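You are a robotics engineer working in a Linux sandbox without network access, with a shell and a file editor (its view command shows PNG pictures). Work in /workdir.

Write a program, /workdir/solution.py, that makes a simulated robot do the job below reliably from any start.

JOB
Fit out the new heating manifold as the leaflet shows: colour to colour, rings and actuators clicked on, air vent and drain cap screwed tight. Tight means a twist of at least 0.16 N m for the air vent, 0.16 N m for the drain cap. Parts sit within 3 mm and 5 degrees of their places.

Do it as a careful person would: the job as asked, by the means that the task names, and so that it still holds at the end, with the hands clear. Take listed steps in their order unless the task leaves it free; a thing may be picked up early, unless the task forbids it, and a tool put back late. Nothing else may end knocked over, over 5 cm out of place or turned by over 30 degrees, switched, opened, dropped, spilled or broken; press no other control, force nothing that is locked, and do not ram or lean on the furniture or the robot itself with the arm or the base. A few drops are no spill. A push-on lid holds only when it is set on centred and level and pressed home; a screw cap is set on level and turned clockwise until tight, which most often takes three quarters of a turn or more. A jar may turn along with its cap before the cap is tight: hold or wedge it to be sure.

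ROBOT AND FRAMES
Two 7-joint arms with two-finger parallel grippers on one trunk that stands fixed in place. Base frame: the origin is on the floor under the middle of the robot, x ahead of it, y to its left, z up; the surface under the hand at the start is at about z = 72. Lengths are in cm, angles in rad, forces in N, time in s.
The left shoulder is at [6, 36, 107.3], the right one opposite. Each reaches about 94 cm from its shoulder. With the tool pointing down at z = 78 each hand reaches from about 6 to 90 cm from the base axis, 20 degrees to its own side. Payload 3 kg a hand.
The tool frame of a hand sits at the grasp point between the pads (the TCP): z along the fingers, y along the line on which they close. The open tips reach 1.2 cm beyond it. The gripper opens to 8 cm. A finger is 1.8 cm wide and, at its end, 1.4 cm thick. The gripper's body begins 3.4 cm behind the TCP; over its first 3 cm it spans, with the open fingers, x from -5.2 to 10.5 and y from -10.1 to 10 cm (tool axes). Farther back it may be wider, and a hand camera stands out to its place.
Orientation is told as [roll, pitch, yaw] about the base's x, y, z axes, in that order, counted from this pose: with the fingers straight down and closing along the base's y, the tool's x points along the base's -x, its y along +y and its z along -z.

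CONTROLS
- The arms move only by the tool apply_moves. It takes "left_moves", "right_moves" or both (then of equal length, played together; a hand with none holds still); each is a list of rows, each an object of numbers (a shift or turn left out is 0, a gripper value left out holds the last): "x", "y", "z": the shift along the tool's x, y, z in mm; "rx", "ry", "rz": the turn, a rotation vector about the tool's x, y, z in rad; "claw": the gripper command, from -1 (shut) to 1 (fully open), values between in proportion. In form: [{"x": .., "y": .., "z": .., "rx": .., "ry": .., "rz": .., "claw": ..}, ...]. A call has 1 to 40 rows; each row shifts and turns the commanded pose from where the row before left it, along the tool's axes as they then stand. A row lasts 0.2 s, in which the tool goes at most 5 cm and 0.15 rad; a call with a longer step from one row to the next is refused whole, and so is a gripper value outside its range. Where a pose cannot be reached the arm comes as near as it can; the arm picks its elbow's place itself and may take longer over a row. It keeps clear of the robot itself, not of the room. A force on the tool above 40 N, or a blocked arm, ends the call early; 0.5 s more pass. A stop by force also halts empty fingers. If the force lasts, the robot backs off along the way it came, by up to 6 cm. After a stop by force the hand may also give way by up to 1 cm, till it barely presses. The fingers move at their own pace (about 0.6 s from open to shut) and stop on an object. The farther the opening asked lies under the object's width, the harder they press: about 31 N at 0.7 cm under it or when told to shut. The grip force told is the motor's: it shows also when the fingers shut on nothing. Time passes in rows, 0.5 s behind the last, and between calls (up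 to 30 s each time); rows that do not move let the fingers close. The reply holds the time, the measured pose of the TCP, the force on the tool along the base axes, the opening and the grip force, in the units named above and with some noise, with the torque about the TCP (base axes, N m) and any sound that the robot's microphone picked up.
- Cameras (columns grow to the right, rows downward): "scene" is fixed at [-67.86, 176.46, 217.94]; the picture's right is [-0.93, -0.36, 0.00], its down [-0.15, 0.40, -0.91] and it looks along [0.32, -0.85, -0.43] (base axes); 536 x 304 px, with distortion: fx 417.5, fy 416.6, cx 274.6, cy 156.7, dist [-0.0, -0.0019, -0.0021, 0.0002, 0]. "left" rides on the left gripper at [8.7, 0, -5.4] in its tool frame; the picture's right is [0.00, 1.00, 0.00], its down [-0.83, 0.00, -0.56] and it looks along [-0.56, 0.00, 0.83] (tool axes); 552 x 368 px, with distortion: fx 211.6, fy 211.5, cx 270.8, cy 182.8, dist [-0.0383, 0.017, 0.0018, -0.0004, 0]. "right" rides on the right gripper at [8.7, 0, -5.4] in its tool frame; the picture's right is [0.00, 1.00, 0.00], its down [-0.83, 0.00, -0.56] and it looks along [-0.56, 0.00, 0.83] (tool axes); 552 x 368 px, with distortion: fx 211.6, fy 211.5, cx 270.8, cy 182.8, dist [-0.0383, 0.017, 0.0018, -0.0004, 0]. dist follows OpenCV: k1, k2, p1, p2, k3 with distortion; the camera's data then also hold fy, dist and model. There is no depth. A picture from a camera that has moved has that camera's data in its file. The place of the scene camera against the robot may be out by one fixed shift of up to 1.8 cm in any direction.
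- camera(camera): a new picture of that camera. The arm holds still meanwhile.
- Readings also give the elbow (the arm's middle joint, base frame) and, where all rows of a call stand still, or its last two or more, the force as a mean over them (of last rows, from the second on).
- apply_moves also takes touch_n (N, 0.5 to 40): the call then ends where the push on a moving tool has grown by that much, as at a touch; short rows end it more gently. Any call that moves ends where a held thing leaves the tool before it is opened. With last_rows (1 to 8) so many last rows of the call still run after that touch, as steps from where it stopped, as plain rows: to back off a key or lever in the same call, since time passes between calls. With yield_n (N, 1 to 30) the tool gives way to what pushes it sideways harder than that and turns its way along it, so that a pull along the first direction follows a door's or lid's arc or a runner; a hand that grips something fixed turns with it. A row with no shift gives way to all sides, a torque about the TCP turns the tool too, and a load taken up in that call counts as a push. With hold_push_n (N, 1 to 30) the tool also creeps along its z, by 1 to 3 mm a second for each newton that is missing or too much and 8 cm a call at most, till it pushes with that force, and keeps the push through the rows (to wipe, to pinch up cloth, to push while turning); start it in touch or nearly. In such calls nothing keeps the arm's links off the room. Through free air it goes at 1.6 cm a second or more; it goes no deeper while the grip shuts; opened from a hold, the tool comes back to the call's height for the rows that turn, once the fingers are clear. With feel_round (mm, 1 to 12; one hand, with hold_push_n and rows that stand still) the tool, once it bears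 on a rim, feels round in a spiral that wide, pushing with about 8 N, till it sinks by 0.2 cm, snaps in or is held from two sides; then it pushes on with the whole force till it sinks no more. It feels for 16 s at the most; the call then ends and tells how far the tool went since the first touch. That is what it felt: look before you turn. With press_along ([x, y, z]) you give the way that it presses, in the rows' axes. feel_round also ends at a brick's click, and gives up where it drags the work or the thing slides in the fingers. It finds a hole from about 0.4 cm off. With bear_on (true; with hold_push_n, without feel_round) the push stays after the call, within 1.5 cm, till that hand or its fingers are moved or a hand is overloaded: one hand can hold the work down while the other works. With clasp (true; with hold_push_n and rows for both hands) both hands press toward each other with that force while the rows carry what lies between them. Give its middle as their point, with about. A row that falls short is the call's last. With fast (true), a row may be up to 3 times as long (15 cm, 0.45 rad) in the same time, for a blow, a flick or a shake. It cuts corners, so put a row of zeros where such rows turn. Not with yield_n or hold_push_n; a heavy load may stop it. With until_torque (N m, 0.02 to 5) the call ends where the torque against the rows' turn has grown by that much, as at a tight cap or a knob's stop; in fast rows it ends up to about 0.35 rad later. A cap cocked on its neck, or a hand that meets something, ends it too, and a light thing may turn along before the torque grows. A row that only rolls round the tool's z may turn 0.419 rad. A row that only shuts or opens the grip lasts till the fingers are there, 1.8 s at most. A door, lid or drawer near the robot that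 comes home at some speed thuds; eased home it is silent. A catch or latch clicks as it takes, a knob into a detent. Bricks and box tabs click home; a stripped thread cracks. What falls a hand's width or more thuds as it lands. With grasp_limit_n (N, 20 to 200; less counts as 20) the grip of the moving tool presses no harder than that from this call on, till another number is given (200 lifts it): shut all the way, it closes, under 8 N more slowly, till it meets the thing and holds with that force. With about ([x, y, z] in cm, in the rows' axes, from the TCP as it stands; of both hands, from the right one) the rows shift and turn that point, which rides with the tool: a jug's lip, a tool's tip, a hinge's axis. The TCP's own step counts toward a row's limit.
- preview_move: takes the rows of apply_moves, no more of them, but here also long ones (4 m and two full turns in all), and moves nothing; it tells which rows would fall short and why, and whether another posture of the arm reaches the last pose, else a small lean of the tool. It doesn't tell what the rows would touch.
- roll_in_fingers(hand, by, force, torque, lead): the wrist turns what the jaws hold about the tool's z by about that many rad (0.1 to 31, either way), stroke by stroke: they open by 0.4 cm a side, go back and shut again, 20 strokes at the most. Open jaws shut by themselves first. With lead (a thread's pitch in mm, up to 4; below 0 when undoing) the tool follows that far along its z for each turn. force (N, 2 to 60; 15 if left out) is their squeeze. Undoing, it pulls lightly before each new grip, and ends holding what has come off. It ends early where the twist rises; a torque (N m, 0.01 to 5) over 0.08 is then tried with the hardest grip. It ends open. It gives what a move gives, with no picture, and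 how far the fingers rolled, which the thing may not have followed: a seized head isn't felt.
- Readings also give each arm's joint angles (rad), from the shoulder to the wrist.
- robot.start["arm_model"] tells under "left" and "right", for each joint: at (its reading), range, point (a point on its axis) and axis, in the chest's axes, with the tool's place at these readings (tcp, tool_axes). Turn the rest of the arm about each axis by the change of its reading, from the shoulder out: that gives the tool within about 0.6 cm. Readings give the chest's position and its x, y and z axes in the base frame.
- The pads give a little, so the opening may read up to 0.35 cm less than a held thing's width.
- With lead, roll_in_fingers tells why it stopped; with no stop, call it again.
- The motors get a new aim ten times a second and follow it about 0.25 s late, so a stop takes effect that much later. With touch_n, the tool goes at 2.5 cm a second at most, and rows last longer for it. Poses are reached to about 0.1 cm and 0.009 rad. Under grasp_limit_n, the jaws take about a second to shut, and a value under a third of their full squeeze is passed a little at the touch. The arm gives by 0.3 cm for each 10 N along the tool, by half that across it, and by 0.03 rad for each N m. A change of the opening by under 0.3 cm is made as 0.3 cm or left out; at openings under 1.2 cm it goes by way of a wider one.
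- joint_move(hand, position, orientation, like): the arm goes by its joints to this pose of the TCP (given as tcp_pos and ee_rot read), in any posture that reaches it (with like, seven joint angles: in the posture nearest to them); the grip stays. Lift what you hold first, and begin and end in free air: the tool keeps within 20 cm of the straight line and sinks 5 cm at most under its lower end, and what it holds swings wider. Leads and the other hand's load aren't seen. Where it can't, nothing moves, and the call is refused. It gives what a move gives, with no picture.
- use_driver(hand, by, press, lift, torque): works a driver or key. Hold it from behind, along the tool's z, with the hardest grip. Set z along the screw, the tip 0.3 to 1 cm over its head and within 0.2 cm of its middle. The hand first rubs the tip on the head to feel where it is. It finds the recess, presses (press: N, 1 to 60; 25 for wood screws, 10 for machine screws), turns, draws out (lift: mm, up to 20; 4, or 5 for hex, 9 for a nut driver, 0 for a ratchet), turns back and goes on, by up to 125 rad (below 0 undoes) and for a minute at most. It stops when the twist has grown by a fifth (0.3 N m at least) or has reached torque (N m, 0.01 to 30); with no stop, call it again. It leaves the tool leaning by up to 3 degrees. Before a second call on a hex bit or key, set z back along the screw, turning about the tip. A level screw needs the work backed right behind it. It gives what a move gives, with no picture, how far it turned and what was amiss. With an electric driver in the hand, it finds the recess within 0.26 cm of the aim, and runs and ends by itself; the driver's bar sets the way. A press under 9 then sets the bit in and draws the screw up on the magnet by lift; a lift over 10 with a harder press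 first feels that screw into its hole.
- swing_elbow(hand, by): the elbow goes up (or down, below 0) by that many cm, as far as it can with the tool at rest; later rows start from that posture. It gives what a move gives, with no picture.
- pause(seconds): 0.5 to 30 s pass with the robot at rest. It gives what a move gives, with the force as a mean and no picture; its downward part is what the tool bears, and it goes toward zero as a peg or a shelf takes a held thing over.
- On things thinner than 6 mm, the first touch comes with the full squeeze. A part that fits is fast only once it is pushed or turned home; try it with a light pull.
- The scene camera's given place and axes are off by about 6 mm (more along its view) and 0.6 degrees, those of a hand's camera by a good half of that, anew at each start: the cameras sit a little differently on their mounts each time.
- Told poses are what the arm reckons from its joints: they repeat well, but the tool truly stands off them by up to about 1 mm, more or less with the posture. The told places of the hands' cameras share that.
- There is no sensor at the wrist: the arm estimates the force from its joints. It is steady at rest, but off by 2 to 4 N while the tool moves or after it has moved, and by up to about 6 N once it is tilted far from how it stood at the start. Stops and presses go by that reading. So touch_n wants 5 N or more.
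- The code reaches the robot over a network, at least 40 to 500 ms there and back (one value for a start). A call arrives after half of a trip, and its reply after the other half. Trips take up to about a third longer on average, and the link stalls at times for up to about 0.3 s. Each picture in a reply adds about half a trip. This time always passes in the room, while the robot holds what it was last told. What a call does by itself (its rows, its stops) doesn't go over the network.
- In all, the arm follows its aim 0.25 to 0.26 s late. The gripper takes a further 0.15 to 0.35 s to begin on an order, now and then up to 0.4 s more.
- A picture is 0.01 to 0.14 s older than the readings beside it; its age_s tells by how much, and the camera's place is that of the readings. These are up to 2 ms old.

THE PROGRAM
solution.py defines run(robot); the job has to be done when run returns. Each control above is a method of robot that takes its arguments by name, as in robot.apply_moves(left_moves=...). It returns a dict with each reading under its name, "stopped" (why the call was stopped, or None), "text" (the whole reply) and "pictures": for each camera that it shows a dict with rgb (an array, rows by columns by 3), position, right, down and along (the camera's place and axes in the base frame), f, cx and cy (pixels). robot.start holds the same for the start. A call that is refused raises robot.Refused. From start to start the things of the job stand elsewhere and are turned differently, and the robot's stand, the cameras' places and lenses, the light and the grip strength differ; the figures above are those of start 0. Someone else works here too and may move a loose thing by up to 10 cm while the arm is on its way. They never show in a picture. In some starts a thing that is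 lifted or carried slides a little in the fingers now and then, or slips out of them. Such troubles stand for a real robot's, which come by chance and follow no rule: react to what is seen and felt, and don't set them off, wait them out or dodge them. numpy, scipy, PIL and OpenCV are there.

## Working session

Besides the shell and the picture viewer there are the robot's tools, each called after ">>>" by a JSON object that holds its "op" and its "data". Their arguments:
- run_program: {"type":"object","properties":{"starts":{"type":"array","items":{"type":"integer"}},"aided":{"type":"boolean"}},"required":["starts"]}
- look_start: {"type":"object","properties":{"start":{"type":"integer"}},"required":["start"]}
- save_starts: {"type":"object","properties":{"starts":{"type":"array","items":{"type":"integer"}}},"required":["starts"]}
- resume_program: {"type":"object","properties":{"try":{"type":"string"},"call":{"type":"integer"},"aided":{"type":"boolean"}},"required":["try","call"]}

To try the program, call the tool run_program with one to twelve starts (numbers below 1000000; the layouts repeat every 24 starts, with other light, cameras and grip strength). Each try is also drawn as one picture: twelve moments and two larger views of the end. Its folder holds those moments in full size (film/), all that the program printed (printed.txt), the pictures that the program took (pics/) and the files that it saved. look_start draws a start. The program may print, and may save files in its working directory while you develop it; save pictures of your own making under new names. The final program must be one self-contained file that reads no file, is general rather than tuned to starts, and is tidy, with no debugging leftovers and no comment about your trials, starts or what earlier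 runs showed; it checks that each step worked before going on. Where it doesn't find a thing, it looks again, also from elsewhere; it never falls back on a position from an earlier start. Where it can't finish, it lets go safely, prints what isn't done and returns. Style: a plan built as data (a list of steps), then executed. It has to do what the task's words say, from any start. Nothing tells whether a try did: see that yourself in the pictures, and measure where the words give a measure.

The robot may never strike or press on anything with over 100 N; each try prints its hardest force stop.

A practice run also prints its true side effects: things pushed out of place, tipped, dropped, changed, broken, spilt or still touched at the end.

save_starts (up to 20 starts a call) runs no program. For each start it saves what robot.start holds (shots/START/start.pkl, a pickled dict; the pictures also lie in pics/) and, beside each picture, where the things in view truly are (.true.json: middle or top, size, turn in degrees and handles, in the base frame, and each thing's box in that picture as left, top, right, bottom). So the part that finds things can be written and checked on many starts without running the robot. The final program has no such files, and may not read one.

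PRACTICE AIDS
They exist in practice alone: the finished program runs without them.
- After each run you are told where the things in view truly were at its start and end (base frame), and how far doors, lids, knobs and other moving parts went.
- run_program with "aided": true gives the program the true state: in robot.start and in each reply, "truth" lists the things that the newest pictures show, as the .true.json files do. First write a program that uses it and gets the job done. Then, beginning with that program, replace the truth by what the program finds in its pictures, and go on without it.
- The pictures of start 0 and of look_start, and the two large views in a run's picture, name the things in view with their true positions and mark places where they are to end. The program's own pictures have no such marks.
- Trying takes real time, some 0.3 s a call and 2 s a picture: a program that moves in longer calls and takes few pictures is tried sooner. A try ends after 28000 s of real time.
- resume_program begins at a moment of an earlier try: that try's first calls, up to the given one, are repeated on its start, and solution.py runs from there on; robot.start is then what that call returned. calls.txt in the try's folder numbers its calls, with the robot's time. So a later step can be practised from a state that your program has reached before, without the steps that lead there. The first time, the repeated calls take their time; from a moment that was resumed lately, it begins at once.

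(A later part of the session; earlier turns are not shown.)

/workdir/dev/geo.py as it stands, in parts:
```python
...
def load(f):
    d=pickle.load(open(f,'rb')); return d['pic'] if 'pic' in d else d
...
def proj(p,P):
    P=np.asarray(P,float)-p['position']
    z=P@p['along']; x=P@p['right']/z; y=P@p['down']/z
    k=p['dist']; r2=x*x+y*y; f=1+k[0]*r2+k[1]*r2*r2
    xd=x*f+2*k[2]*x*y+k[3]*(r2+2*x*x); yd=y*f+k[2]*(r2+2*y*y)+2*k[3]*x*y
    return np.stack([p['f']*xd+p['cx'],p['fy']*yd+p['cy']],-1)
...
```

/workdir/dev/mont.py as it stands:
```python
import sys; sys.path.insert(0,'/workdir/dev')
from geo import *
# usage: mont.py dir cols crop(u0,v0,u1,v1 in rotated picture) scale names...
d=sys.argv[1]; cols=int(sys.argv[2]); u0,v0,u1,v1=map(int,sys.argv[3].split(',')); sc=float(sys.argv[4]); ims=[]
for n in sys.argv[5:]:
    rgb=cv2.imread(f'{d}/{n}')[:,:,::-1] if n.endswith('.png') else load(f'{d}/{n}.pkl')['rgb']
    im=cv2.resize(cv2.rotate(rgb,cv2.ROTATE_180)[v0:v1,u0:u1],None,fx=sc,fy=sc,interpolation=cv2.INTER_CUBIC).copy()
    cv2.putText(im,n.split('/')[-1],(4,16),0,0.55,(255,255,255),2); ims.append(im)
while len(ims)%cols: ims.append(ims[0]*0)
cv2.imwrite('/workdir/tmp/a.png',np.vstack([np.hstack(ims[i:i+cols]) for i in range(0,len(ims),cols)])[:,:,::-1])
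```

```bash
cd /workdir && cut -c1-200 runs/012_start25/printed.txt | grep -v '^fine' | head -150
```

```text
grip0 10.1 [67.46, -23.29, 74.6] [0.005, 0.0, 0.3] F [1.0, 1.2, -0.3] T [-0.15, 0.06, -0.13] w 2.69  
cap [74.8, -13.97, 81.05] [2.2, 1.5, 1.4] 2.69  
cap [74.78, -13.98, 80.98] [-0.1, 1.3, 1.1] 2.69  
cap [74.78, -13.98, 80.98] [-0.2, 1.2, 1.0] 2.69  
cap [74.79, -14.0, 80.85] [-0.2, 0.8, 1.5] 2.69  
cap [74.8, -14.0, 80.76] [-0.3, 1.3, 2.0] 2.69  
cap [74.79, -13.98, 80.65] [-1.0, 1.2, 0.9] 2.69  
cap [74.8, -14.0, 80.56] [-2.1, 1.7, -0.4] 2.69  
cap [74.78, -14.01, 80.44] [0.3, 1.3, 0.6] 2.69  
cap [74.8, -14.0, 80.36] [0.0, 2.0, 1.2] 2.69  
cap [74.77, -13.98, 80.18] [-0.2, 3.4, -0.8] 2.65  
cap [74.78, -13.99, 80.17] [-1.3, 3.3, 2.1] 2.65  
cap [74.78, -13.99, 80.17] [-2.2, 2.9, 3.9] 2.65  
cap [74.78, -13.99, 80.17] [-3.1, 2.6, 5.8] 2.65  
cap [74.78, -13.99, 80.17] [-4.0, 2.3, 7.6] 2.65  
turn0 43.6 [74.8, -14.05, 80.12] [-0.005, 0.002, -1.204] F [-0.8, 1.5, 3.2] T [-0.16, 0.07, 0.21] w 2.65  
grip3.8 45.3 [74.8, -14.06, 80.11] [-0.007, 0.002, -1.206] F [1.0, 1.5, -1.8] T [-0.14, 0.02, 0.17] w 3.74  
grip0 52.1 [74.79, -13.96, 80.08] [0.005, -0.002, 1.204] F [-0.6, -0.1, -1.3] T [0.02, -0.11, -0.16] w 2.69  
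turn1 57.0 [74.82, -14.06, 80.02] [0.01, 0.0, -1.204] F [-1.1, 0.5, 1.4] T [-0.14, 0.03, -0.06] w 2.69  
grip3.8 58.3 [74.8, -14.04, 79.7] [0.011, -0.005, -1.199] F [0.9, -0.1, -0.2] T [-0.04, 0.05, -0.13] w 3.82  
grip0 67.1 [74.8, -14.0, 80.06] [0.0, 0.0, 1.202] F [1.1, 2.3, -1.0] T [-0.24, 0.02, -0.05] w 2.73  
turn2 72.0 [74.8, -14.0, 79.97] [-0.003, -0.002, -1.201] F [-1.3, 0.5, 3.1] T [-0.15, -0.22, -0.06] w 2.73  
grip3.8 73.3 [74.79, -13.99, 79.84] [-0.003, -0.002, -1.201] F [1.0, 1.5, -0.8] T [-0.14, 0.07, -0.01] w 3.82  
grip0 82.1 [74.8, -13.96, 79.94] [0.001, 0.0, 1.201] F [-1.3, 4.1, -1.1] T [-0.07, -0.22, -0.04] w 2.73  
turn3 87.1 [74.82, -14.06, 79.88] [-0.002, -0.002, -1.203] F [0.0, 2.0, 2.8] T [-0.21, 0.07, -0.24] w 2.73  
grip3.8 88.4 [74.78, -13.98, 79.72] [-0.002, -0.002, -1.194] F [0.9, -0.1, -0.2] T [0.19, 0.1, -0.07] w 3.82  
grip0 97.4 [74.8, -13.98, 79.88] [-0.004, 0.005, 1.199] F [0.4, 1.4, -1.6] T [-0.11, -0.04, -0.06] w 2.73  
turn4 102.3 [74.82, -14.05, 79.83] [-0.007, 0.005, -1.199] F [-2.2, -0.4, 3.7] T [-0.27, -0.07, -0.13] w 2.73  
grip3.8 104.0 [74.82, -14.05, 79.83] [-0.007, 0.005, -1.199] F [0.3, 2.0, -0.2] T [-0.27, -0.1, -0.12] w 3.82  
grip0 112.6 [74.79, -14.06, 79.8] [0.005, 0.0, 1.201] F [-0.7, 1.5, 0.0] T [-0.17, -0.25, -0.11] w 2.65  
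turn5 117.5 [74.79, -13.99, 79.74] [0.004, -0.005, -1.203] F [-1.3, 4.4, 3.0] T [-0.19, -0.19, 0.01] w 2.65  
grip3.8 118.8 [74.81, -14.09, 79.6] [0.004, -0.005, -1.204] F [0.9, 2.6, -0.3] T [-0.1, 0.01, -0.07] w 3.74  
grip0 127.4 [74.81, -13.99, 79.74] [-0.002, 0.0, 1.201] F [-0.9, 2.7, -0.1] T [-0.39, 0.03, 0.0] w 2.69  
turn6 132.3 [74.82, -14.03, 79.67] [0.0, 0.003, -1.201] F [-0.4, -1.2, 2.8] T [0.0, -0.15, -0.23] w 2.69  
grip3.8 133.7 [74.83, -13.94, 79.57] [0.0, 0.004, -1.203] F [1.0, 0.0, -1.2] T [-0.01, -0.01, -0.11] w 3.78  
grip0 142.4 [74.85, -13.95, 79.73] [0.0, -0.002, 1.202] F [0.7, 1.4, -0.6] T [-0.23, -0.04, -0.16] w 2.69  
turn7 147.3 [74.83, -14.05, 79.64] [-0.004, -0.007, -1.199] F [-1.8, -1.1, 2.4] T [-0.21, -0.15, 0.0] w 2.69  
grip3.8 149.0 [74.82, -14.05, 79.64] [-0.004, -0.007, -1.199] F [-0.8, 1.5, -0.6] T [-0.24, -0.15, -0.07] w 3.78  
grip0 157.6 [74.8, -14.03, 79.68] [0.005, -0.002, 1.204] F [1.7, 1.4, -1.6] T [-0.09, 0.19, -0.14] w 2.65  
turn8 162.5 [74.84, -14.09, 79.31] [0.004, -0.011, -1.195] F [0.5, 1.4, 3.0] T [-0.2, 0.03, -0.04] w 2.69  
grip3.8 163.8 [74.84, -14.0, 79.19] [0.004, -0.011, -1.195] F [1.0, 1.5, 0.1] T [-0.22, 0.13, -0.1] w 3.78  
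grip0 172.8 [74.83, -13.98, 79.29] [0.002, 0.005, 1.204] F [-2.8, 1.7, 2.0] T [-0.16, 0.06, 0.2] w 2.65  
grip4.2 174.3 [74.84, -13.98, 79.3] [0.002, 0.005, 1.204] F [0.4, 1.9, 1.9] T [-0.15, 0.05, 0.0] w 4.17  
grip0 187.4 [71.24, 26.82, 75.71] [0.0, -0.002, 0.002] F [-1.6, -1.6, 2.0] T [0.18, 0.03, 0.15] w 1.95  
held 189.4 [71.37, 26.87, 91.9] [0.0, 0.005, 0.001] F [-3.2, -1.5, -0.1] T [0.23, -0.09, 0.11] w 1.95  
ins [74.81, 6.97, 81.21] [-0.5, -3.2, 4.7] 1.95  
ins [74.82, 6.97, 81.18] [-1.0, -3.0, 5.9] 1.95  
ins [74.83, 6.98, 81.17] [-1.0, -2.9, 5.9] 1.95  
ins [74.86, 6.99, 81.06] [-1.7, -3.0, 5.3] 1.95  
ins [74.86, 6.98, 80.99] [-3.4, -2.1, 6.8] 1.95  
ins [74.86, 6.98, 80.99] [-4.0, -2.0, 7.8] 1.95  
ins [74.86, 6.98, 80.99] [-4.9, -1.7, 9.6] 1.95  
ins [74.87, 6.98, 80.97] [-5.6, -1.2, 10.9] 1.95  
ins [74.89, 6.99, 80.86] [-5.0, -1.9, 11.4] 1.95  
ins [74.87, 6.99, 80.79] [-3.8, -0.2, 11.2] 1.95  
ins [74.87, 6.99, 80.78] [-3.2, -1.7, 12.1] 1.95  
ins [74.87, 6.99, 80.78] [-4.1, -1.2, 13.7] 1.95  
ins [74.87, 6.99, 80.74] [-4.6, -0.9, 14.8] 1.95  
ins [74.9, 7.0, 80.58] [-4.1, 0.4, 15.0] 1.95  
ins [74.9, 6.99, 80.56] [-5.8, 2.3, 16.4] 1.95  
ins [74.91, 6.99, 80.55] [-5.7, 0.9, 17.7] 1.95  
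ins [74.92, 7.0, 80.47] [-5.8, 0.9, 18.2] 1.95  
ins [74.91, 6.99, 80.38] [-6.4, 1.1, 18.3] 1.95  
ins [74.92, 7.0, 80.28] [-7.0, 0.7, 18.4] 1.95  
ins [74.91, 6.98, 80.19] [-6.5, 1.6, 18.1] 1.95  
ins [74.91, 6.97, 80.19] [-7.4, 1.9, 19.9] 1.95  
ins [74.92, 6.97, 80.18] [-8.4, 2.3, 21.7] 1.95  
ins [74.92, 6.97, 80.18] [-9.2, 2.8, 23.3] 1.95  
ins [74.93, 6.97, 80.18] [-9.6, 3.3, 24.6] 1.95  
ins [74.94, 6.97, 80.18] [-12.3, 5.0, 29.1] 1.95  
ins [74.95, 6.97, 80.18] [-9.0, 1.8, 27.8] 1.95  
grip4 237.9 [74.95, 6.97, 80.17] [0.0, 0.0, 0.002] F [-0.6, -2.1, 3.6] T [0.17, 0.02, 0.0] w 4.06  
go [74.8  7.  88. ] 239.2 [74.74, 6.95, 86.47] [0.0, 0.0, 0.002] F [-3.1, -2.1, 2.9] T [0.11, -0.3, -0.1] w 4.06  
grip0 247.5 [66.56, 23.78, 75.79] [-0.003, -0.005, -0.002] F [-0.4, -3.7, 0.4] T [0.29, 0.04, -0.03] w 1.95  
held 249.4 [66.63, 23.75, 91.91] [0.005, 0.004, -0.002] F [-1.1, -1.9, -1.4] T [0.26, 0.05, 0.05] w 1.95  
ins [74.83, -3.02, 81.28] [-3.7, -0.8, 5.2] 1.95  
ins [74.81, -3.02, 81.18] [-3.5, -1.9, 4.7] 1.95  
ins [74.82, -3.03, 81.13] [-3.3, -1.9, 5.5] 1.95  
ins [74.86, -3.04, 81.05] [-3.4, -0.3, 4.8] 1.95  
ins [74.86, -3.04, 81.05] [-3.4, -1.5, 6.0] 1.95  
ins [74.87, -3.04, 81.04] [-4.2, -1.0, 7.5] 1.95  
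ins [74.89, -3.04, 80.95] [-3.4, -1.3, 8.8] 1.95  
ins [74.87, -3.02, 80.9] [-1.4, -2.2, 9.1] 1.95  
ins [74.88, -3.05, 80.84] [-5.7, 0.5, 10.5] 1.95  
ins [74.87, -3.04, 80.84] [-2.4, -1.8, 10.5] 1.95  
ins [74.87, -3.04, 80.83] [-3.0, -1.3, 11.8] 1.95  
ins [74.89, -3.05, 80.65] [-3.6, -1.1, 12.5] 1.95  
ins [74.89, -3.05, 80.65] [-4.1, -0.7, 13.2] 1.95  
ins [74.86, -3.02, 80.31] [-1.7, -1.6, 7.9] 1.95  
ins [74.88, -3.03, 80.3] [-6.0, 1.1, 11.1] 1.95  
ins [74.88, -3.03, 80.3] [-5.9, 1.0, 11.0] 1.95  
ins [74.9, -3.05, 80.2] [-2.7, -2.7, 12.0] 1.95  
ins [74.9, -3.05, 80.2] [-3.7, -2.0, 13.7] 1.95  
ins [74.9, -3.05, 80.2] [-4.7, -1.3, 15.4] 1.95  
ins [74.9, -3.05, 80.2] [-5.9, -0.7, 17.0] 1.95  
ins [74.91, -3.06, 80.2] [-7.0, 0.0, 18.7] 1.95  
ins [74.91, -3.06, 80.2] [-8.0, 0.7, 20.6] 1.95  
ins [74.92, -3.06, 80.2] [-9.3, 1.4, 22.0] 1.95  
ins [74.92, -3.07, 80.2] [-10.4, 2.0, 23.8] 1.95  
ins [74.93, -3.07, 80.19] [-11.5, 2.6, 25.5] 1.95  
ins [74.94, -3.07, 80.19] [-12.7, 3.3, 27.1] 1.95  
grip4 299.7 [74.94, -3.07, 80.18] [-0.003, -0.009, 0.003] F [-1.8, -3.0, 0.7] T [0.27, 0.01, 0.1] w 4.06  
go [74.8 -3.  88. ] 301.0 [74.73, -2.92, 86.49] [0.0, 0.005, -0.005] F [-2.9, -2.6, 0.4] T [0.08, -0.24, 0.06] w 4.06  
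go [ 45  45 105] 306.0 [45.01, 44.72, 105.24] [0.005, 0.0, 0.001] F [-2.1, -0.6, 0.6] T [0.09, 0.08, 0.03] w 4.06  
grip0 315.3 [78.22, -36.6, 77.66] [-0.002, -0.002, 1.578] F [-0.7, 2.1, -0.8] T [-0.25, -0.1, -0.11] w 3.71  
held 317.0 [78.19, -36.63, 91.91] [0.005, -0.002, 1.568] F [1.2, 2.3, -0.6] T [-0.21, 0.02, -0.06] w 3.71  
go [74.8  7.  90. ] 320.1 [74.82, 6.34, 89.98] [-0.007, -0.002, 1.567] F [0.3, -0.8, 1.7] T [0.04, -0.07, -0.05] w 3.71  {'right hand out of reach, approached as far as the arm can': 'row 11 (row 11: 
go [74.8  7.  85.2] 321.6 [74.63, 6.63, 86.39] [-0.005, 0.0, 1.566] F [0.2, 0.6, -0.4] T [-0.07, 0.07, -0.05] w 3.71  {'right hand out of reach, approached as far as the arm can': 'row 4 (row 4: the a
go [74.8  7.  85.2] 322.6 [74.55, 6.74, 85.82] [-0.004, 0.0, 1.576] F [0.5, 0.7, -1.0] T [-0.15, -0.05, 0.02] w 3.71  {'right hand out of reach, approached as far as the arm can': 'row 1 (row 1: the a
go [74.8  7.  85.2] 323.9 [74.53, 6.73, 85.58] [-0.004, 0.0, 1.576] F [1.1, 1.2, -1.8] T [-0.18, 0.09, -0.06] w 3.71  {'right hand out of reach, approached as far as the arm can': 'row 1 (row 1: the a
go [74.8  7.  83.9] 325.9 [74.5, 6.73, 84.82] [-0.002, 0.0, 1.566] F [-0.9, 0.6, -0.7] T [-0.06, -0.22, -0.14] w 3.71  {'right hand out of reach, approached as far as the arm can': 'row 5 (row 5: the 
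act [74.43, 6.7, 84.73] [-0.7, 0.3, -1.3] 3.71  
act [74.44, 6.74, 84.69] [-0.8, 0.3, -0.4] 3.71  
act [74.45, 6.74, 84.68] [-1.4, -0.2, 1.6] 3.71  
act [74.47, 6.76, 84.66] [-1.4, 0.1, 2.4] 3.71  
act [74.49, 6.76, 84.61] [-2.0, -0.9, 4.4] 3.71  
act [74.57, 6.75, 84.51] [1.4, 2.3, 2.1] 3.71  
act [74.59, 6.76, 84.17] [2.7, 2.6, -0.6] 3.71  
act [74.6, 6.75, 84.09] [2.4, 2.8, -0.6] 3.71  
act [74.59, 6.75, 84.04] [2.7, 2.5, -0.6] 3.71  
act [74.57, 6.74, 83.79] [2.5, 2.0, -0.7] 3.71  
act [74.54, 6.74, 83.79] [2.5, 1.9, -0.9] 3.71  
act [74.54, 6.74, 83.64] [2.6, 1.6, 0.3] 3.71  
act [74.54, 6.73, 83.63] [2.2, 0.8, 2.0] 3.71  
act [74.54, 6.73, 83.63] [1.5, 0.1, 4.2] 3.71  
act [74.54, 6.73, 83.62] [0.7, -0.3, 5.3] 3.71  
act [74.54, 6.73, 83.62] [-0.1, -0.9, 7.3] 3.71  
act [74.54, 6.72, 83.62] [-0.4, -1.2, 8.9] 3.71  
act [74.54, 6.73, 83.62] [-1.3, -1.8, 10.2] 3.71  
act [74.54, 6.73, 83.62] [-1.7, -2.3, 12.0] 3.71  
act [74.54, 6.75, 83.61] [-1.7, -1.5, 12.2] 3.71  
act [74.54, 6.75, 83.61] [-1.5, -1.5, 14.3] 3.71  
act [74.55, 6.74, 83.61] [-1.1, -1.0, 14.1] 3.71  
act [74.57, 6.77, 83.59] [-2.1, -2.1, 16.1] 3.71  
act [74.58, 6.77, 83.59] [-2.8, -2.0, 17.2] 3.71  
act [74.59, 6.78, 83.59] [-3.8, -2.1, 18.5] 3.71  
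act [74.59, 6.78, 83.59] [-2.5, -2.5, 20.0] 3.71  
grip5.5 368.2 [74.56, 6.82, 83.59] [-0.014, -0.005, 1.565] F [2.2, 1.0, 0.0] T [-0.31, 0.09, -0.08] w 5.5  
go [74.8  7.  90. ] 369.1 [74.41, 6.76, 84.2] [-0.002, 0.002, 1.571] F [-0.1, 1.4, -0.7] T [0.06, -0.17, 0.03] w 5.5  {'right hand out of reach, approached as far as the arm can': 'row 1 (row 1: the a
grip0 379.4 [84.94, -36.62, 77.63] [-0.201, -0.002, 1.573] F [1.3, 0.0, -2.1] T [0.0, 0.11, -0.16] w 3.82  
held 381.3 [85.04, -36.6, 92.03] [-0.202, -0.004, 1.573] F [-0.4, 1.5, -2.2] T [-0.18, -0.13, -0.22] w 3.82  
act [74.82, -2.99, 83.8] [0.0, 0.7, -0.4] 3.82  
act [74.83, -3.0, 83.67] [-0.1, 0.1, 0.2] 3.82  
act [74.83, -3.03, 83.55] [-0.3, 0.7, -0.9] 3.82  
act [74.78, -2.98, 83.48] [0.1, 0.8, -0.6] 3.82  
act [74.77, -2.98, 83.37] [0.6, -0.6, -0.7] 3.82  
act [74.8, -3.0, 83.24] [0.8, 1.5, -0.6] 3.82  
act [74.8, -3.0, 83.21] [0.8, 1.5, -0.5] 3.82  
act [74.8, -3.0, 83.07] [1.0, 2.5, -1.3] 3.82  
act [74.77, -2.99, 82.97] [0.0, 1.2, -0.8] 3.82  
```

```bash
cd /workdir && python3 dev/mont.py runs/012_start25 3 126,20,426,250 1.8 cap0 cap1 ins7 ins-3 act7 actdone7 act-3 actdone-3
```

```text
(no output)
```

View /workdir/tmp/a.png

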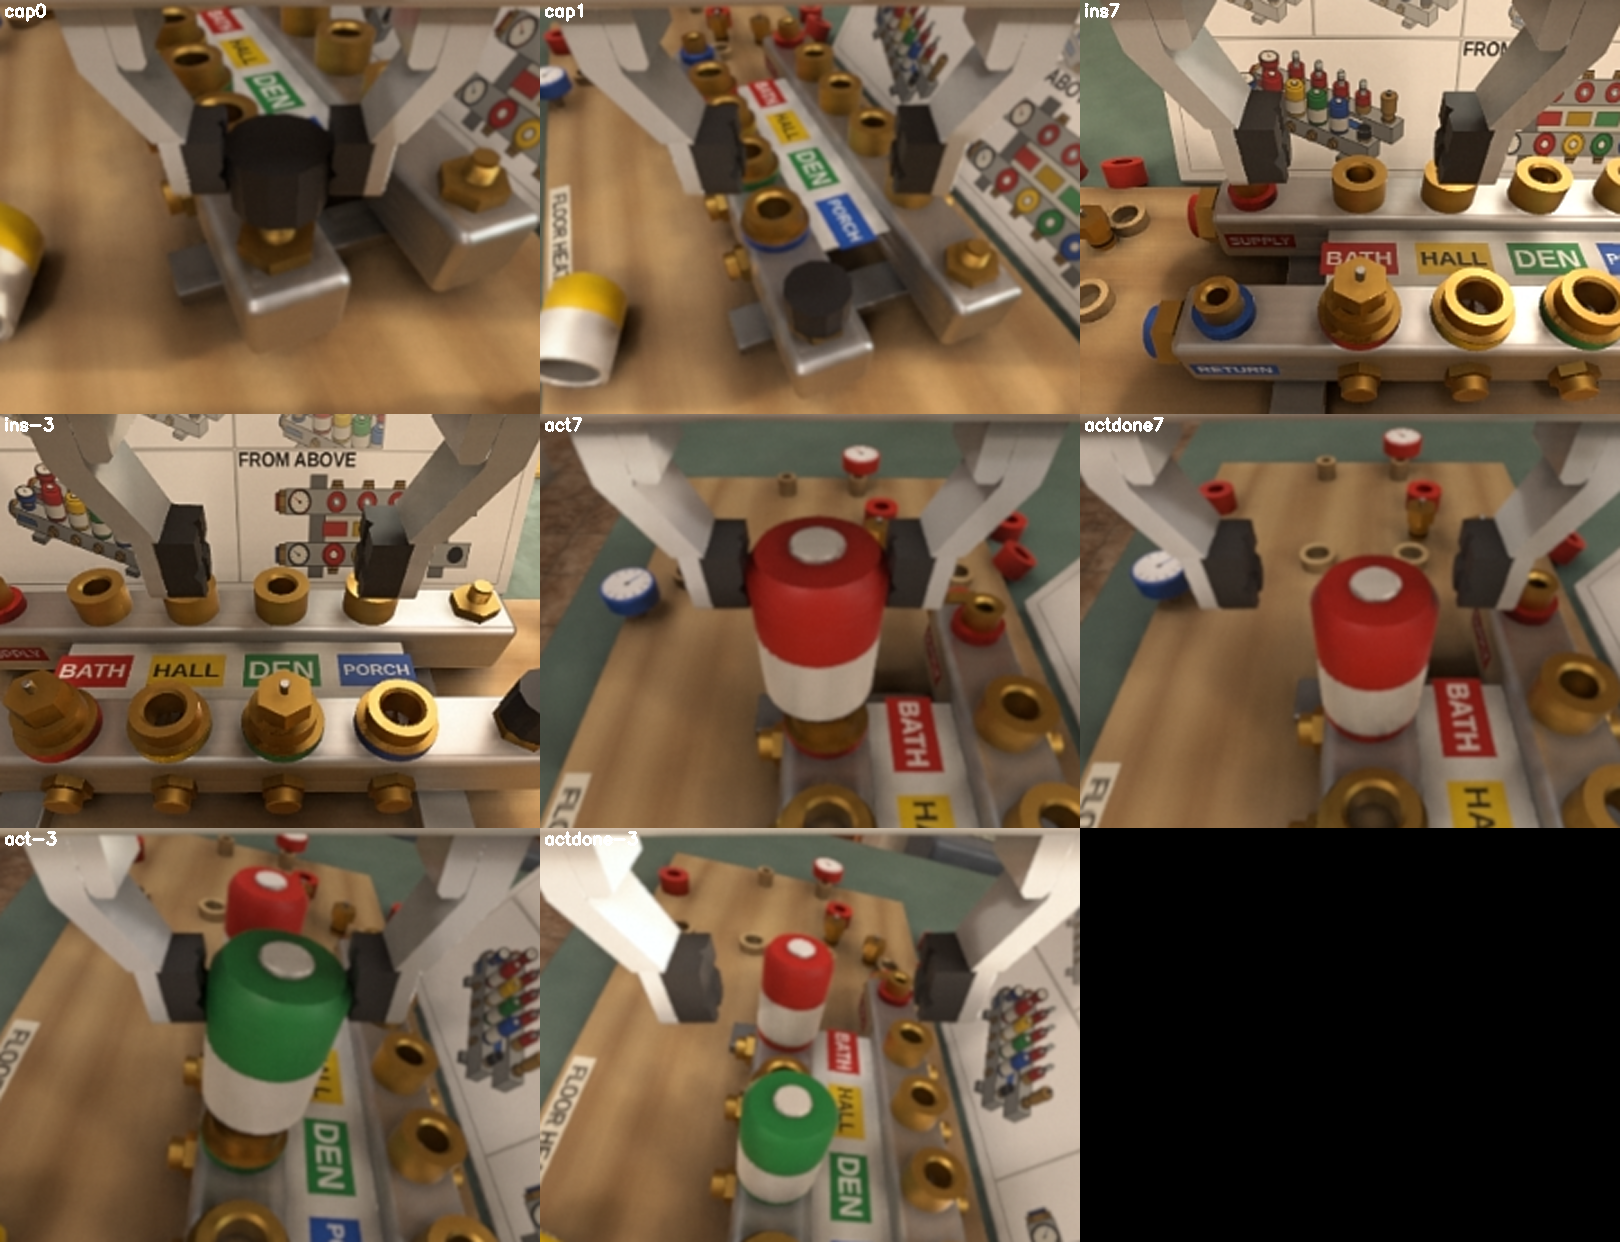

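```bash
cd /workdir
python3 dev/mont.py runs/006_start5 3 0,0,552,368 1 m0 m1 m2 m3 m4 m5 m6 m7 m8 m9 m10 m11; nproc; python3 -c "import numba" ; python3 -c "import sklearn"; python3 -c "import matplotlib; print(matplotlib.__version__)"
```

```text
2Traceback (most recent call last):
  File "<string>", line 1, in <module>
    import numba
ModuleNotFoundError: No module named 'numba'
Traceback (most recent call last):
  File "<string>", line 1, in <module>
    import sklearn
ModuleNotFoundError: No module named 'sklearn'
Traceback (most recent call last):
  File "<string>", line 1, in <module>
    import matplotlib; print(matplotlib.__version__)
    ^^^^^^^^^^^^^^^^^
ModuleNotFoundError: No module named 'matplotlib'
```

View /workdir/tmp/a.png

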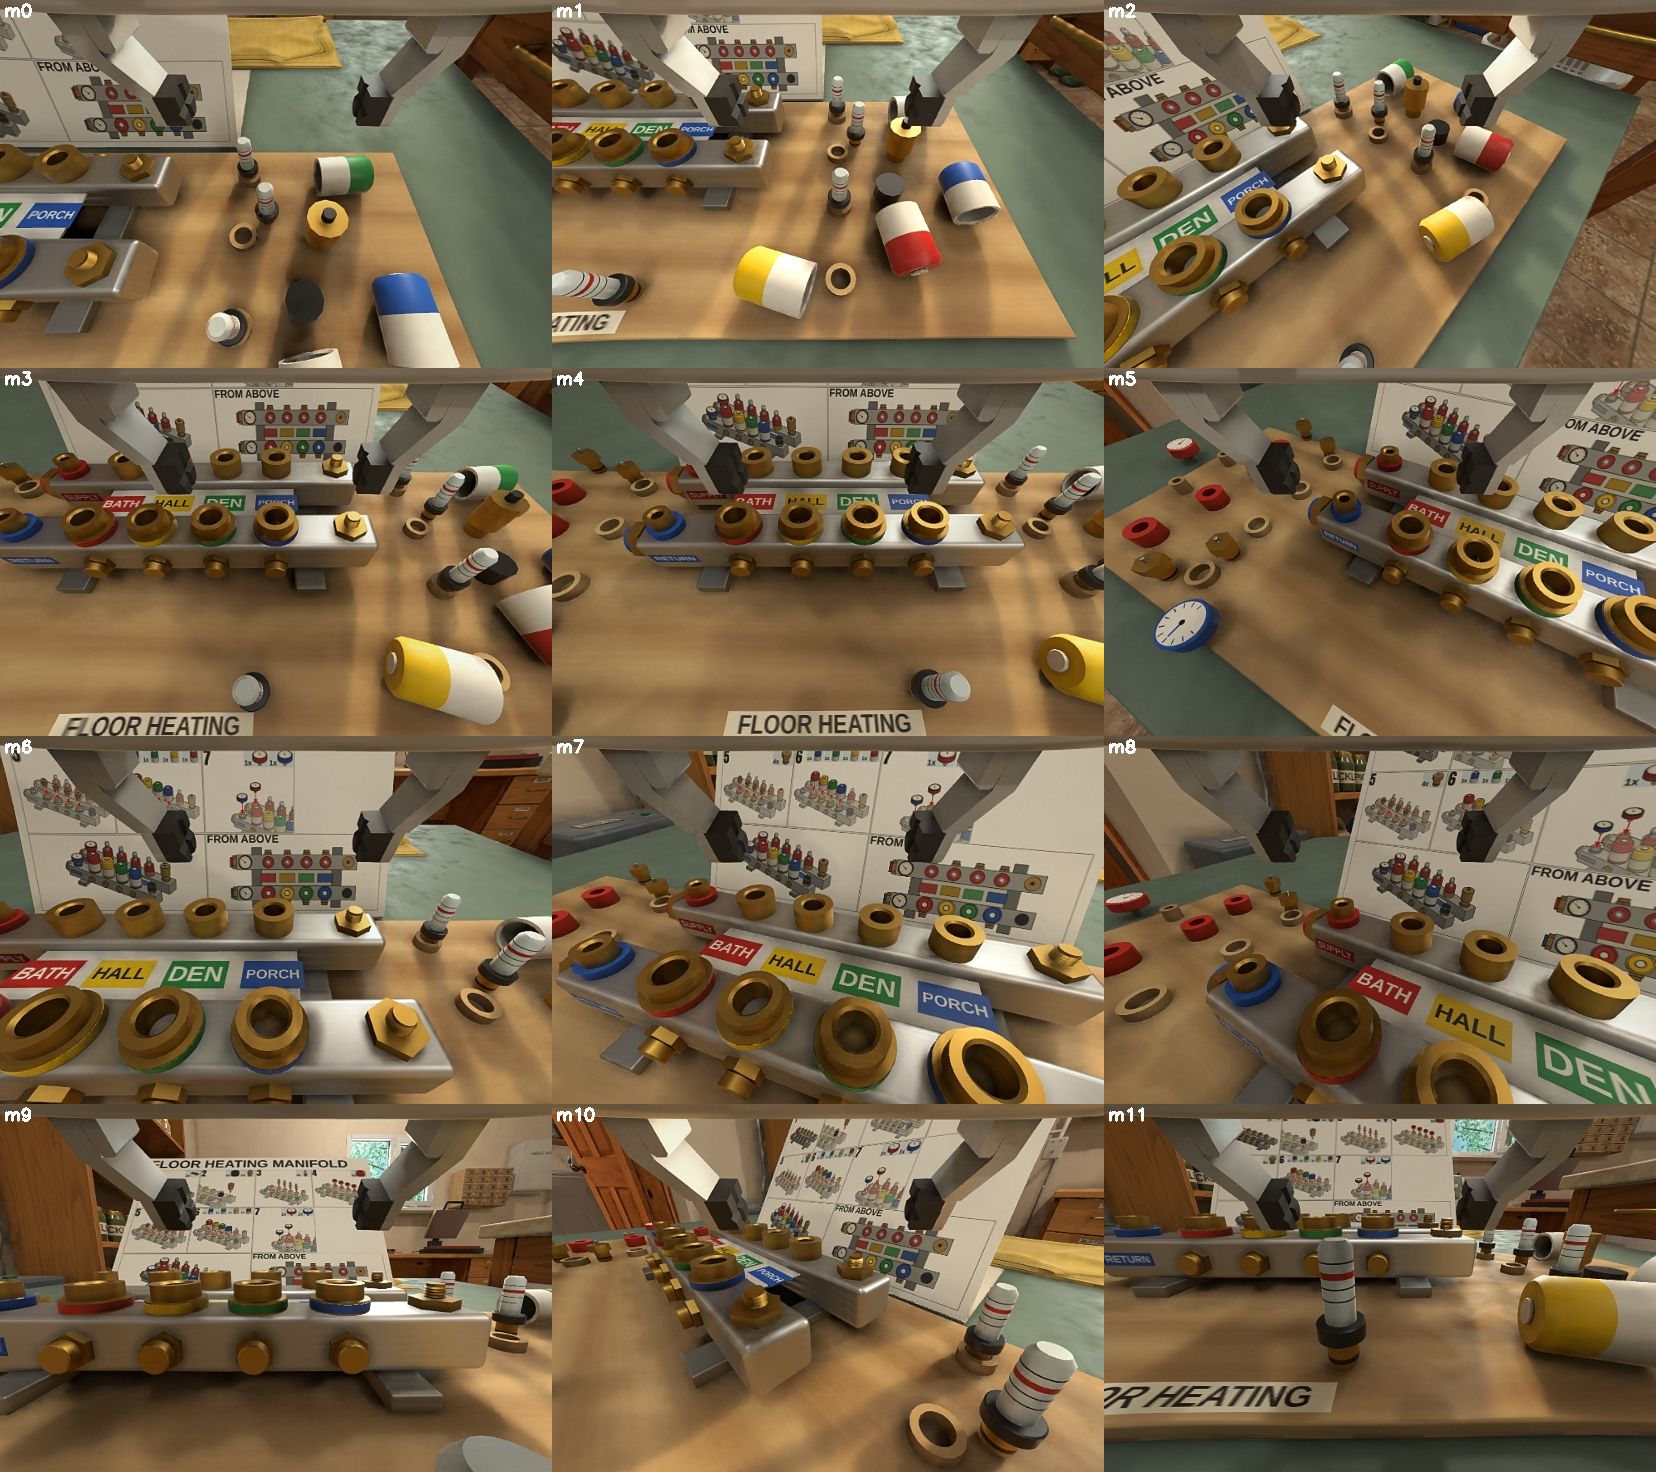

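```bash
mkdir -p /workdir/src && cd /workdir && cat > src/a_solids.py <<'E'
import math
from dataclasses import dataclass, field

import cv2
import numpy as np
from scipy import ndimage
from scipy.spatial.transform import Rotation

# ---------------------------------------------------------------- solids

WOOD, TABLE, BRASS, PALE, BLACK, RED, YELLOW, GREEN, BLUE, ANY = range(10)
SOLID = np.dtype([("at", float, 3), ("axes", float, (3, 3)), ("half", float, 3),
                  ("round", bool), ("colour", int)])
UP = np.array([0.0, 0.0, 1.0])


def unit(v):
    return v / np.linalg.norm(v, axis=-1, keepdims=True)


def turn(vector):
    return Rotation.from_rotvec(vector).as_matrix()


def turn_vector(matrix):
    return Rotation.from_matrix(matrix).as_rotvec()


def pose(at=(0, 0, 0), axes=np.eye(3)):
    matrix = np.eye(4)
    matrix[:3, :3], matrix[:3, 3] = axes, at
    return matrix


def box(x, y, z, colour):
    """A box between the (low, high) bounds on each axis."""
    low, high = np.transpose([x, y, z])
    return np.array([((low + high) / 2, np.eye(3), abs(high - low) / 2, False, colour)], SOLID)


def stack(*drums, at=(0, 0, 0)):
    """Upright cylinders (radius, bottom, top, colour) on one axis."""
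    return np.array([(np.add(at, (0, 0, (low + high) / 2)), np.eye(3),
                      (radius, radius, (high - low) / 2), True, colour)
                     for radius, low, high, colour in drums], SOLID)


def join(groups):
    return np.concatenate([np.zeros(0, SOLID), *groups])


def placed(solids, where):
    moved = solids.copy()
    moved["at"] = solids["at"] @ where[:3, :3].T + where[:3, 3]
    moved["axes"] = where[:3, :3] @ solids["axes"]
    return moved


def cast(solids, eye, rays):
    """Distance to the first solid along each unit ray, and its index (-1 for none)."""
    distance, index = np.full(len(rays), np.inf), np.full(len(rays), -1)
    if not len(solids) or not len(rays):
        return distance, index
    offset = solids["at"] - eye
    clear = (offset ** 2).sum(1) - (solids["half"] ** 2).sum(1)
    ray, k = np.nonzero(rays @ offset.T > np.where(clear > 0, np.sqrt(abs(clear)), -np.inf))
    axes, half, is_round = solids["axes"][k], solids["half"][k], solids["round"][k]
    o = -np.einsum("ni,nij->nj", offset, solids["axes"])[k]
    d = np.einsum("ni,nij->nj", rays[ray], axes) + 1e-12
    enter, leave = -o / d - half / abs(d), -o / d + half / abs(d)
    a, b = d[:, 0] ** 2 + d[:, 1] ** 2, o[:, 0] * d[:, 0] + o[:, 1] * d[:, 1]
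    square = b * b - a * (o[:, 0] ** 2 + o[:, 1] ** 2 - half[:, 0] ** 2)
    root = np.sign(square) * np.sqrt(abs(square))
    near = np.maximum(enter[:, 2], np.where(is_round, (-b - root) / a, np.maximum(enter[:, 0], enter[:, 1])))
    far = np.minimum(leave[:, 2], np.where(is_round, (-b + root) / a, np.minimum(leave[:, 0], leave[:, 1])))
    hits = np.flatnonzero((near < far) & (near > 0))
    hits = hits[np.argsort(-near[hits])]
    distance[ray[hits]], index[ray[hits]] = near[hits], k[hits]
    return distance, index


def gap(solids, points):
    """Signed distance from each point to the nearest solid."""
    nearest = np.full(points.shape[:-1], np.inf)
    for solid in solids:
        local = abs((points - solid["at"]) @ solid["axes"])
        if solid["round"]:
            local[..., 0], local[..., 1] = np.hypot(local[..., 0], local[..., 1]), -np.inf
        out = local - solid["half"]
        outside = np.sqrt((np.maximum(out, 0) ** 2).sum(-1))
        nearest = np.minimum(nearest, outside + np.minimum(out.max(-1), 0))
    return nearest


def edges(solids, eye, spacing):
    """Points on the solids' rims, corners and silhouettes, with tangent and solid index."""
    points, tangents, owners = [], [], []
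    for k, solid in enumerate(solids):
        half, lines, local = solid["half"], [], []
        if solid["round"]:
            angle = np.linspace(0, 2 * np.pi, max(8, int(6.3 * half[0] / spacing)), endpoint=False)
            cos, sin, zero = np.cos(angle), np.sin(angle), 0 * angle
            for end in (-1, 1):
                local.append((np.c_[cos, sin, zero + end], np.c_[-sin, cos, zero]))
            x, y, _ = (eye - solid["at"]) @ solid["axes"]
            if math.hypot(x, y) > half[0]:
                sides = math.atan2(y, x) + np.array([-1, 1]) * math.acos(half[0] / math.hypot(x, y))
                lines = [((math.cos(side), math.sin(side), 0), 2) for side in sides]
        else:
            lines = [(np.roll((0, i, j), axis), axis) for axis in range(3) for i in (-1, 1) for j in (-1, 1)]
        for middle, axis in lines:
            count = int(min(2 * half[axis] / spacing, 60))
            along = np.tile(np.eye(3)[axis], (count, 1))
            local.append((middle + along * ((2 * np.arange(count)[:, None] + 1) / max(count, 1) - 1), along))
        for at, along in local:
            points.append(at * half @ solid["axes"].T + solid["at"])
            tangents.append(along @ solid["axes"].T)
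            owners.append(np.full(len(at), k))
    return np.concatenate(points), np.concatenate(tangents), np.concatenate(owners)

E
cat > dev/mfit.py <<'E'
import sys; sys.path[:0]=['/workdir/dev','/workdir/src']
from a_solids import *
import geo, pickle
D0=dict(bx=4.,bw=1.7,by0=-16.,by1=16.,bz0=1.4,bz=4.6,fr=1.4,top=6.0,fh=.75,cr=1.7,cz=4.95,lz=5.1,nr=1.35,nh=.85,wr=1.2,wz=5.0,wb=.8,hr=1.3,hz=5.05,sr=.5,sz=5.95,
  stx=2.3,sty=10.3,stz=4.4,lx=1.1,ly=2.1,l0=0.,fy=11.,fw=1.2,fx=9.,fz=.4,oz=3.,o1=6.3,o2=7.2,or1=1.1,or2=.75,e1=17.,e2=18.,er1=1.5,er2=1.3,wy=13.5,sy=-13.5,p=5.)
RX=turn([0,np.pi/2,0]); RY=turn([-np.pi/2,0,0])
def manifold(d):
    g=type('D',(),d); S=[]
    for sx,col in ((-1,BLUE),(1,RED)):
        x=sx*g.bx
        S+=[box((x-g.bw,x+g.bw),(g.by0,g.by1),(g.bz0,g.bz),PALE)]
        S+=[stack((g.wr,g.bz,g.wz,col),(g.wb,g.wz,g.top,BRASS),at=(x,g.wy,0))]
        S+=[stack((g.hr,g.bz,g.hz,BRASS),(g.sr,g.hz,g.sz,BRASS),at=(x,g.sy,0))]
        S+=[placed(stack((g.er1,g.by1,g.e1,BRASS),(g.er2,g.e1,g.e2,col)),pose((x,0,g.oz),RY))]
    for i,col in enumerate((RED,YELLOW,GREEN,BLUE)):
        y=(1.5-i)*g.p
        S+=[stack((g.fr,g.bz,g.top,BRASS),at=(g.bx,y,0))]
        S+=[stack((g.cr,g.bz,g.cz,col),(g.cr,g.cz,g.lz,BRASS),(g.nr,g.lz,g.top,BRASS),at=(-g.bx,y,0))]
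        S+=[box((g.l0-g.lx,g.l0+g.lx),(y-g.ly,y+g.ly),(g.stz,g.stz+.02),col)]
        for sx in (-1,1):
            S+=[placed(stack((g.or1,g.bx+g.bw,g.o1,BRASS),(g.or2,g.o1,g.o2,BRASS)),pose((0,y,g.oz),turn([0,sx*np.pi/2,0])))]
    S+=[box((-g.stx,g.stx),(-g.sty,g.sty),(g.stz-.3,g.stz),PALE)]
    for sy in (-1,1): S+=[box((-g.fx,g.fx),(sy*g.fy-g.fw,sy*g.fy+g.fw),(0,g.fz),PALE)]
    return join(S)
def overlay(p,S,sc=3,name=None):
    im=cv2.resize(p['rgb'],None,fx=sc,fy=sc,interpolation=cv2.INTER_CUBIC)
    eye=p['position']; P,T,o=edges(S,eye,.12); ray=unit(P-eye); side=unit(np.cross(ray,T))/211*.7
    a=cast(S,eye,unit(ray+side))[1]; b=cast(S,eye,unit(ray-side))[1]
    ok=((a==o)|(b==o))&(a!=b)&(ray@p['along']>.4)
    for u,v in geo.proj(p,P[ok]): cv2.circle(im,(int((u+.5)*sc),int((v+.5)*sc)),0,(0,255,255),-1)
    return cv2.rotate(im,cv2.ROTATE_180)
if __name__=='__main__':
    S=placed(manifold(D0),pose((78.8,-.5,72.9)))
    ims=[overlay(geo.load(f'/workdir/runs/006_start5/m{i}.pkl'),S)[300:900] for i in (4,7,9)]
    cv2.imwrite('/workdir/tmp/a.png',np.vstack(ims)[:,:,::-1])
E
python3 dev/mfit.py
```

```text
(no output)
```

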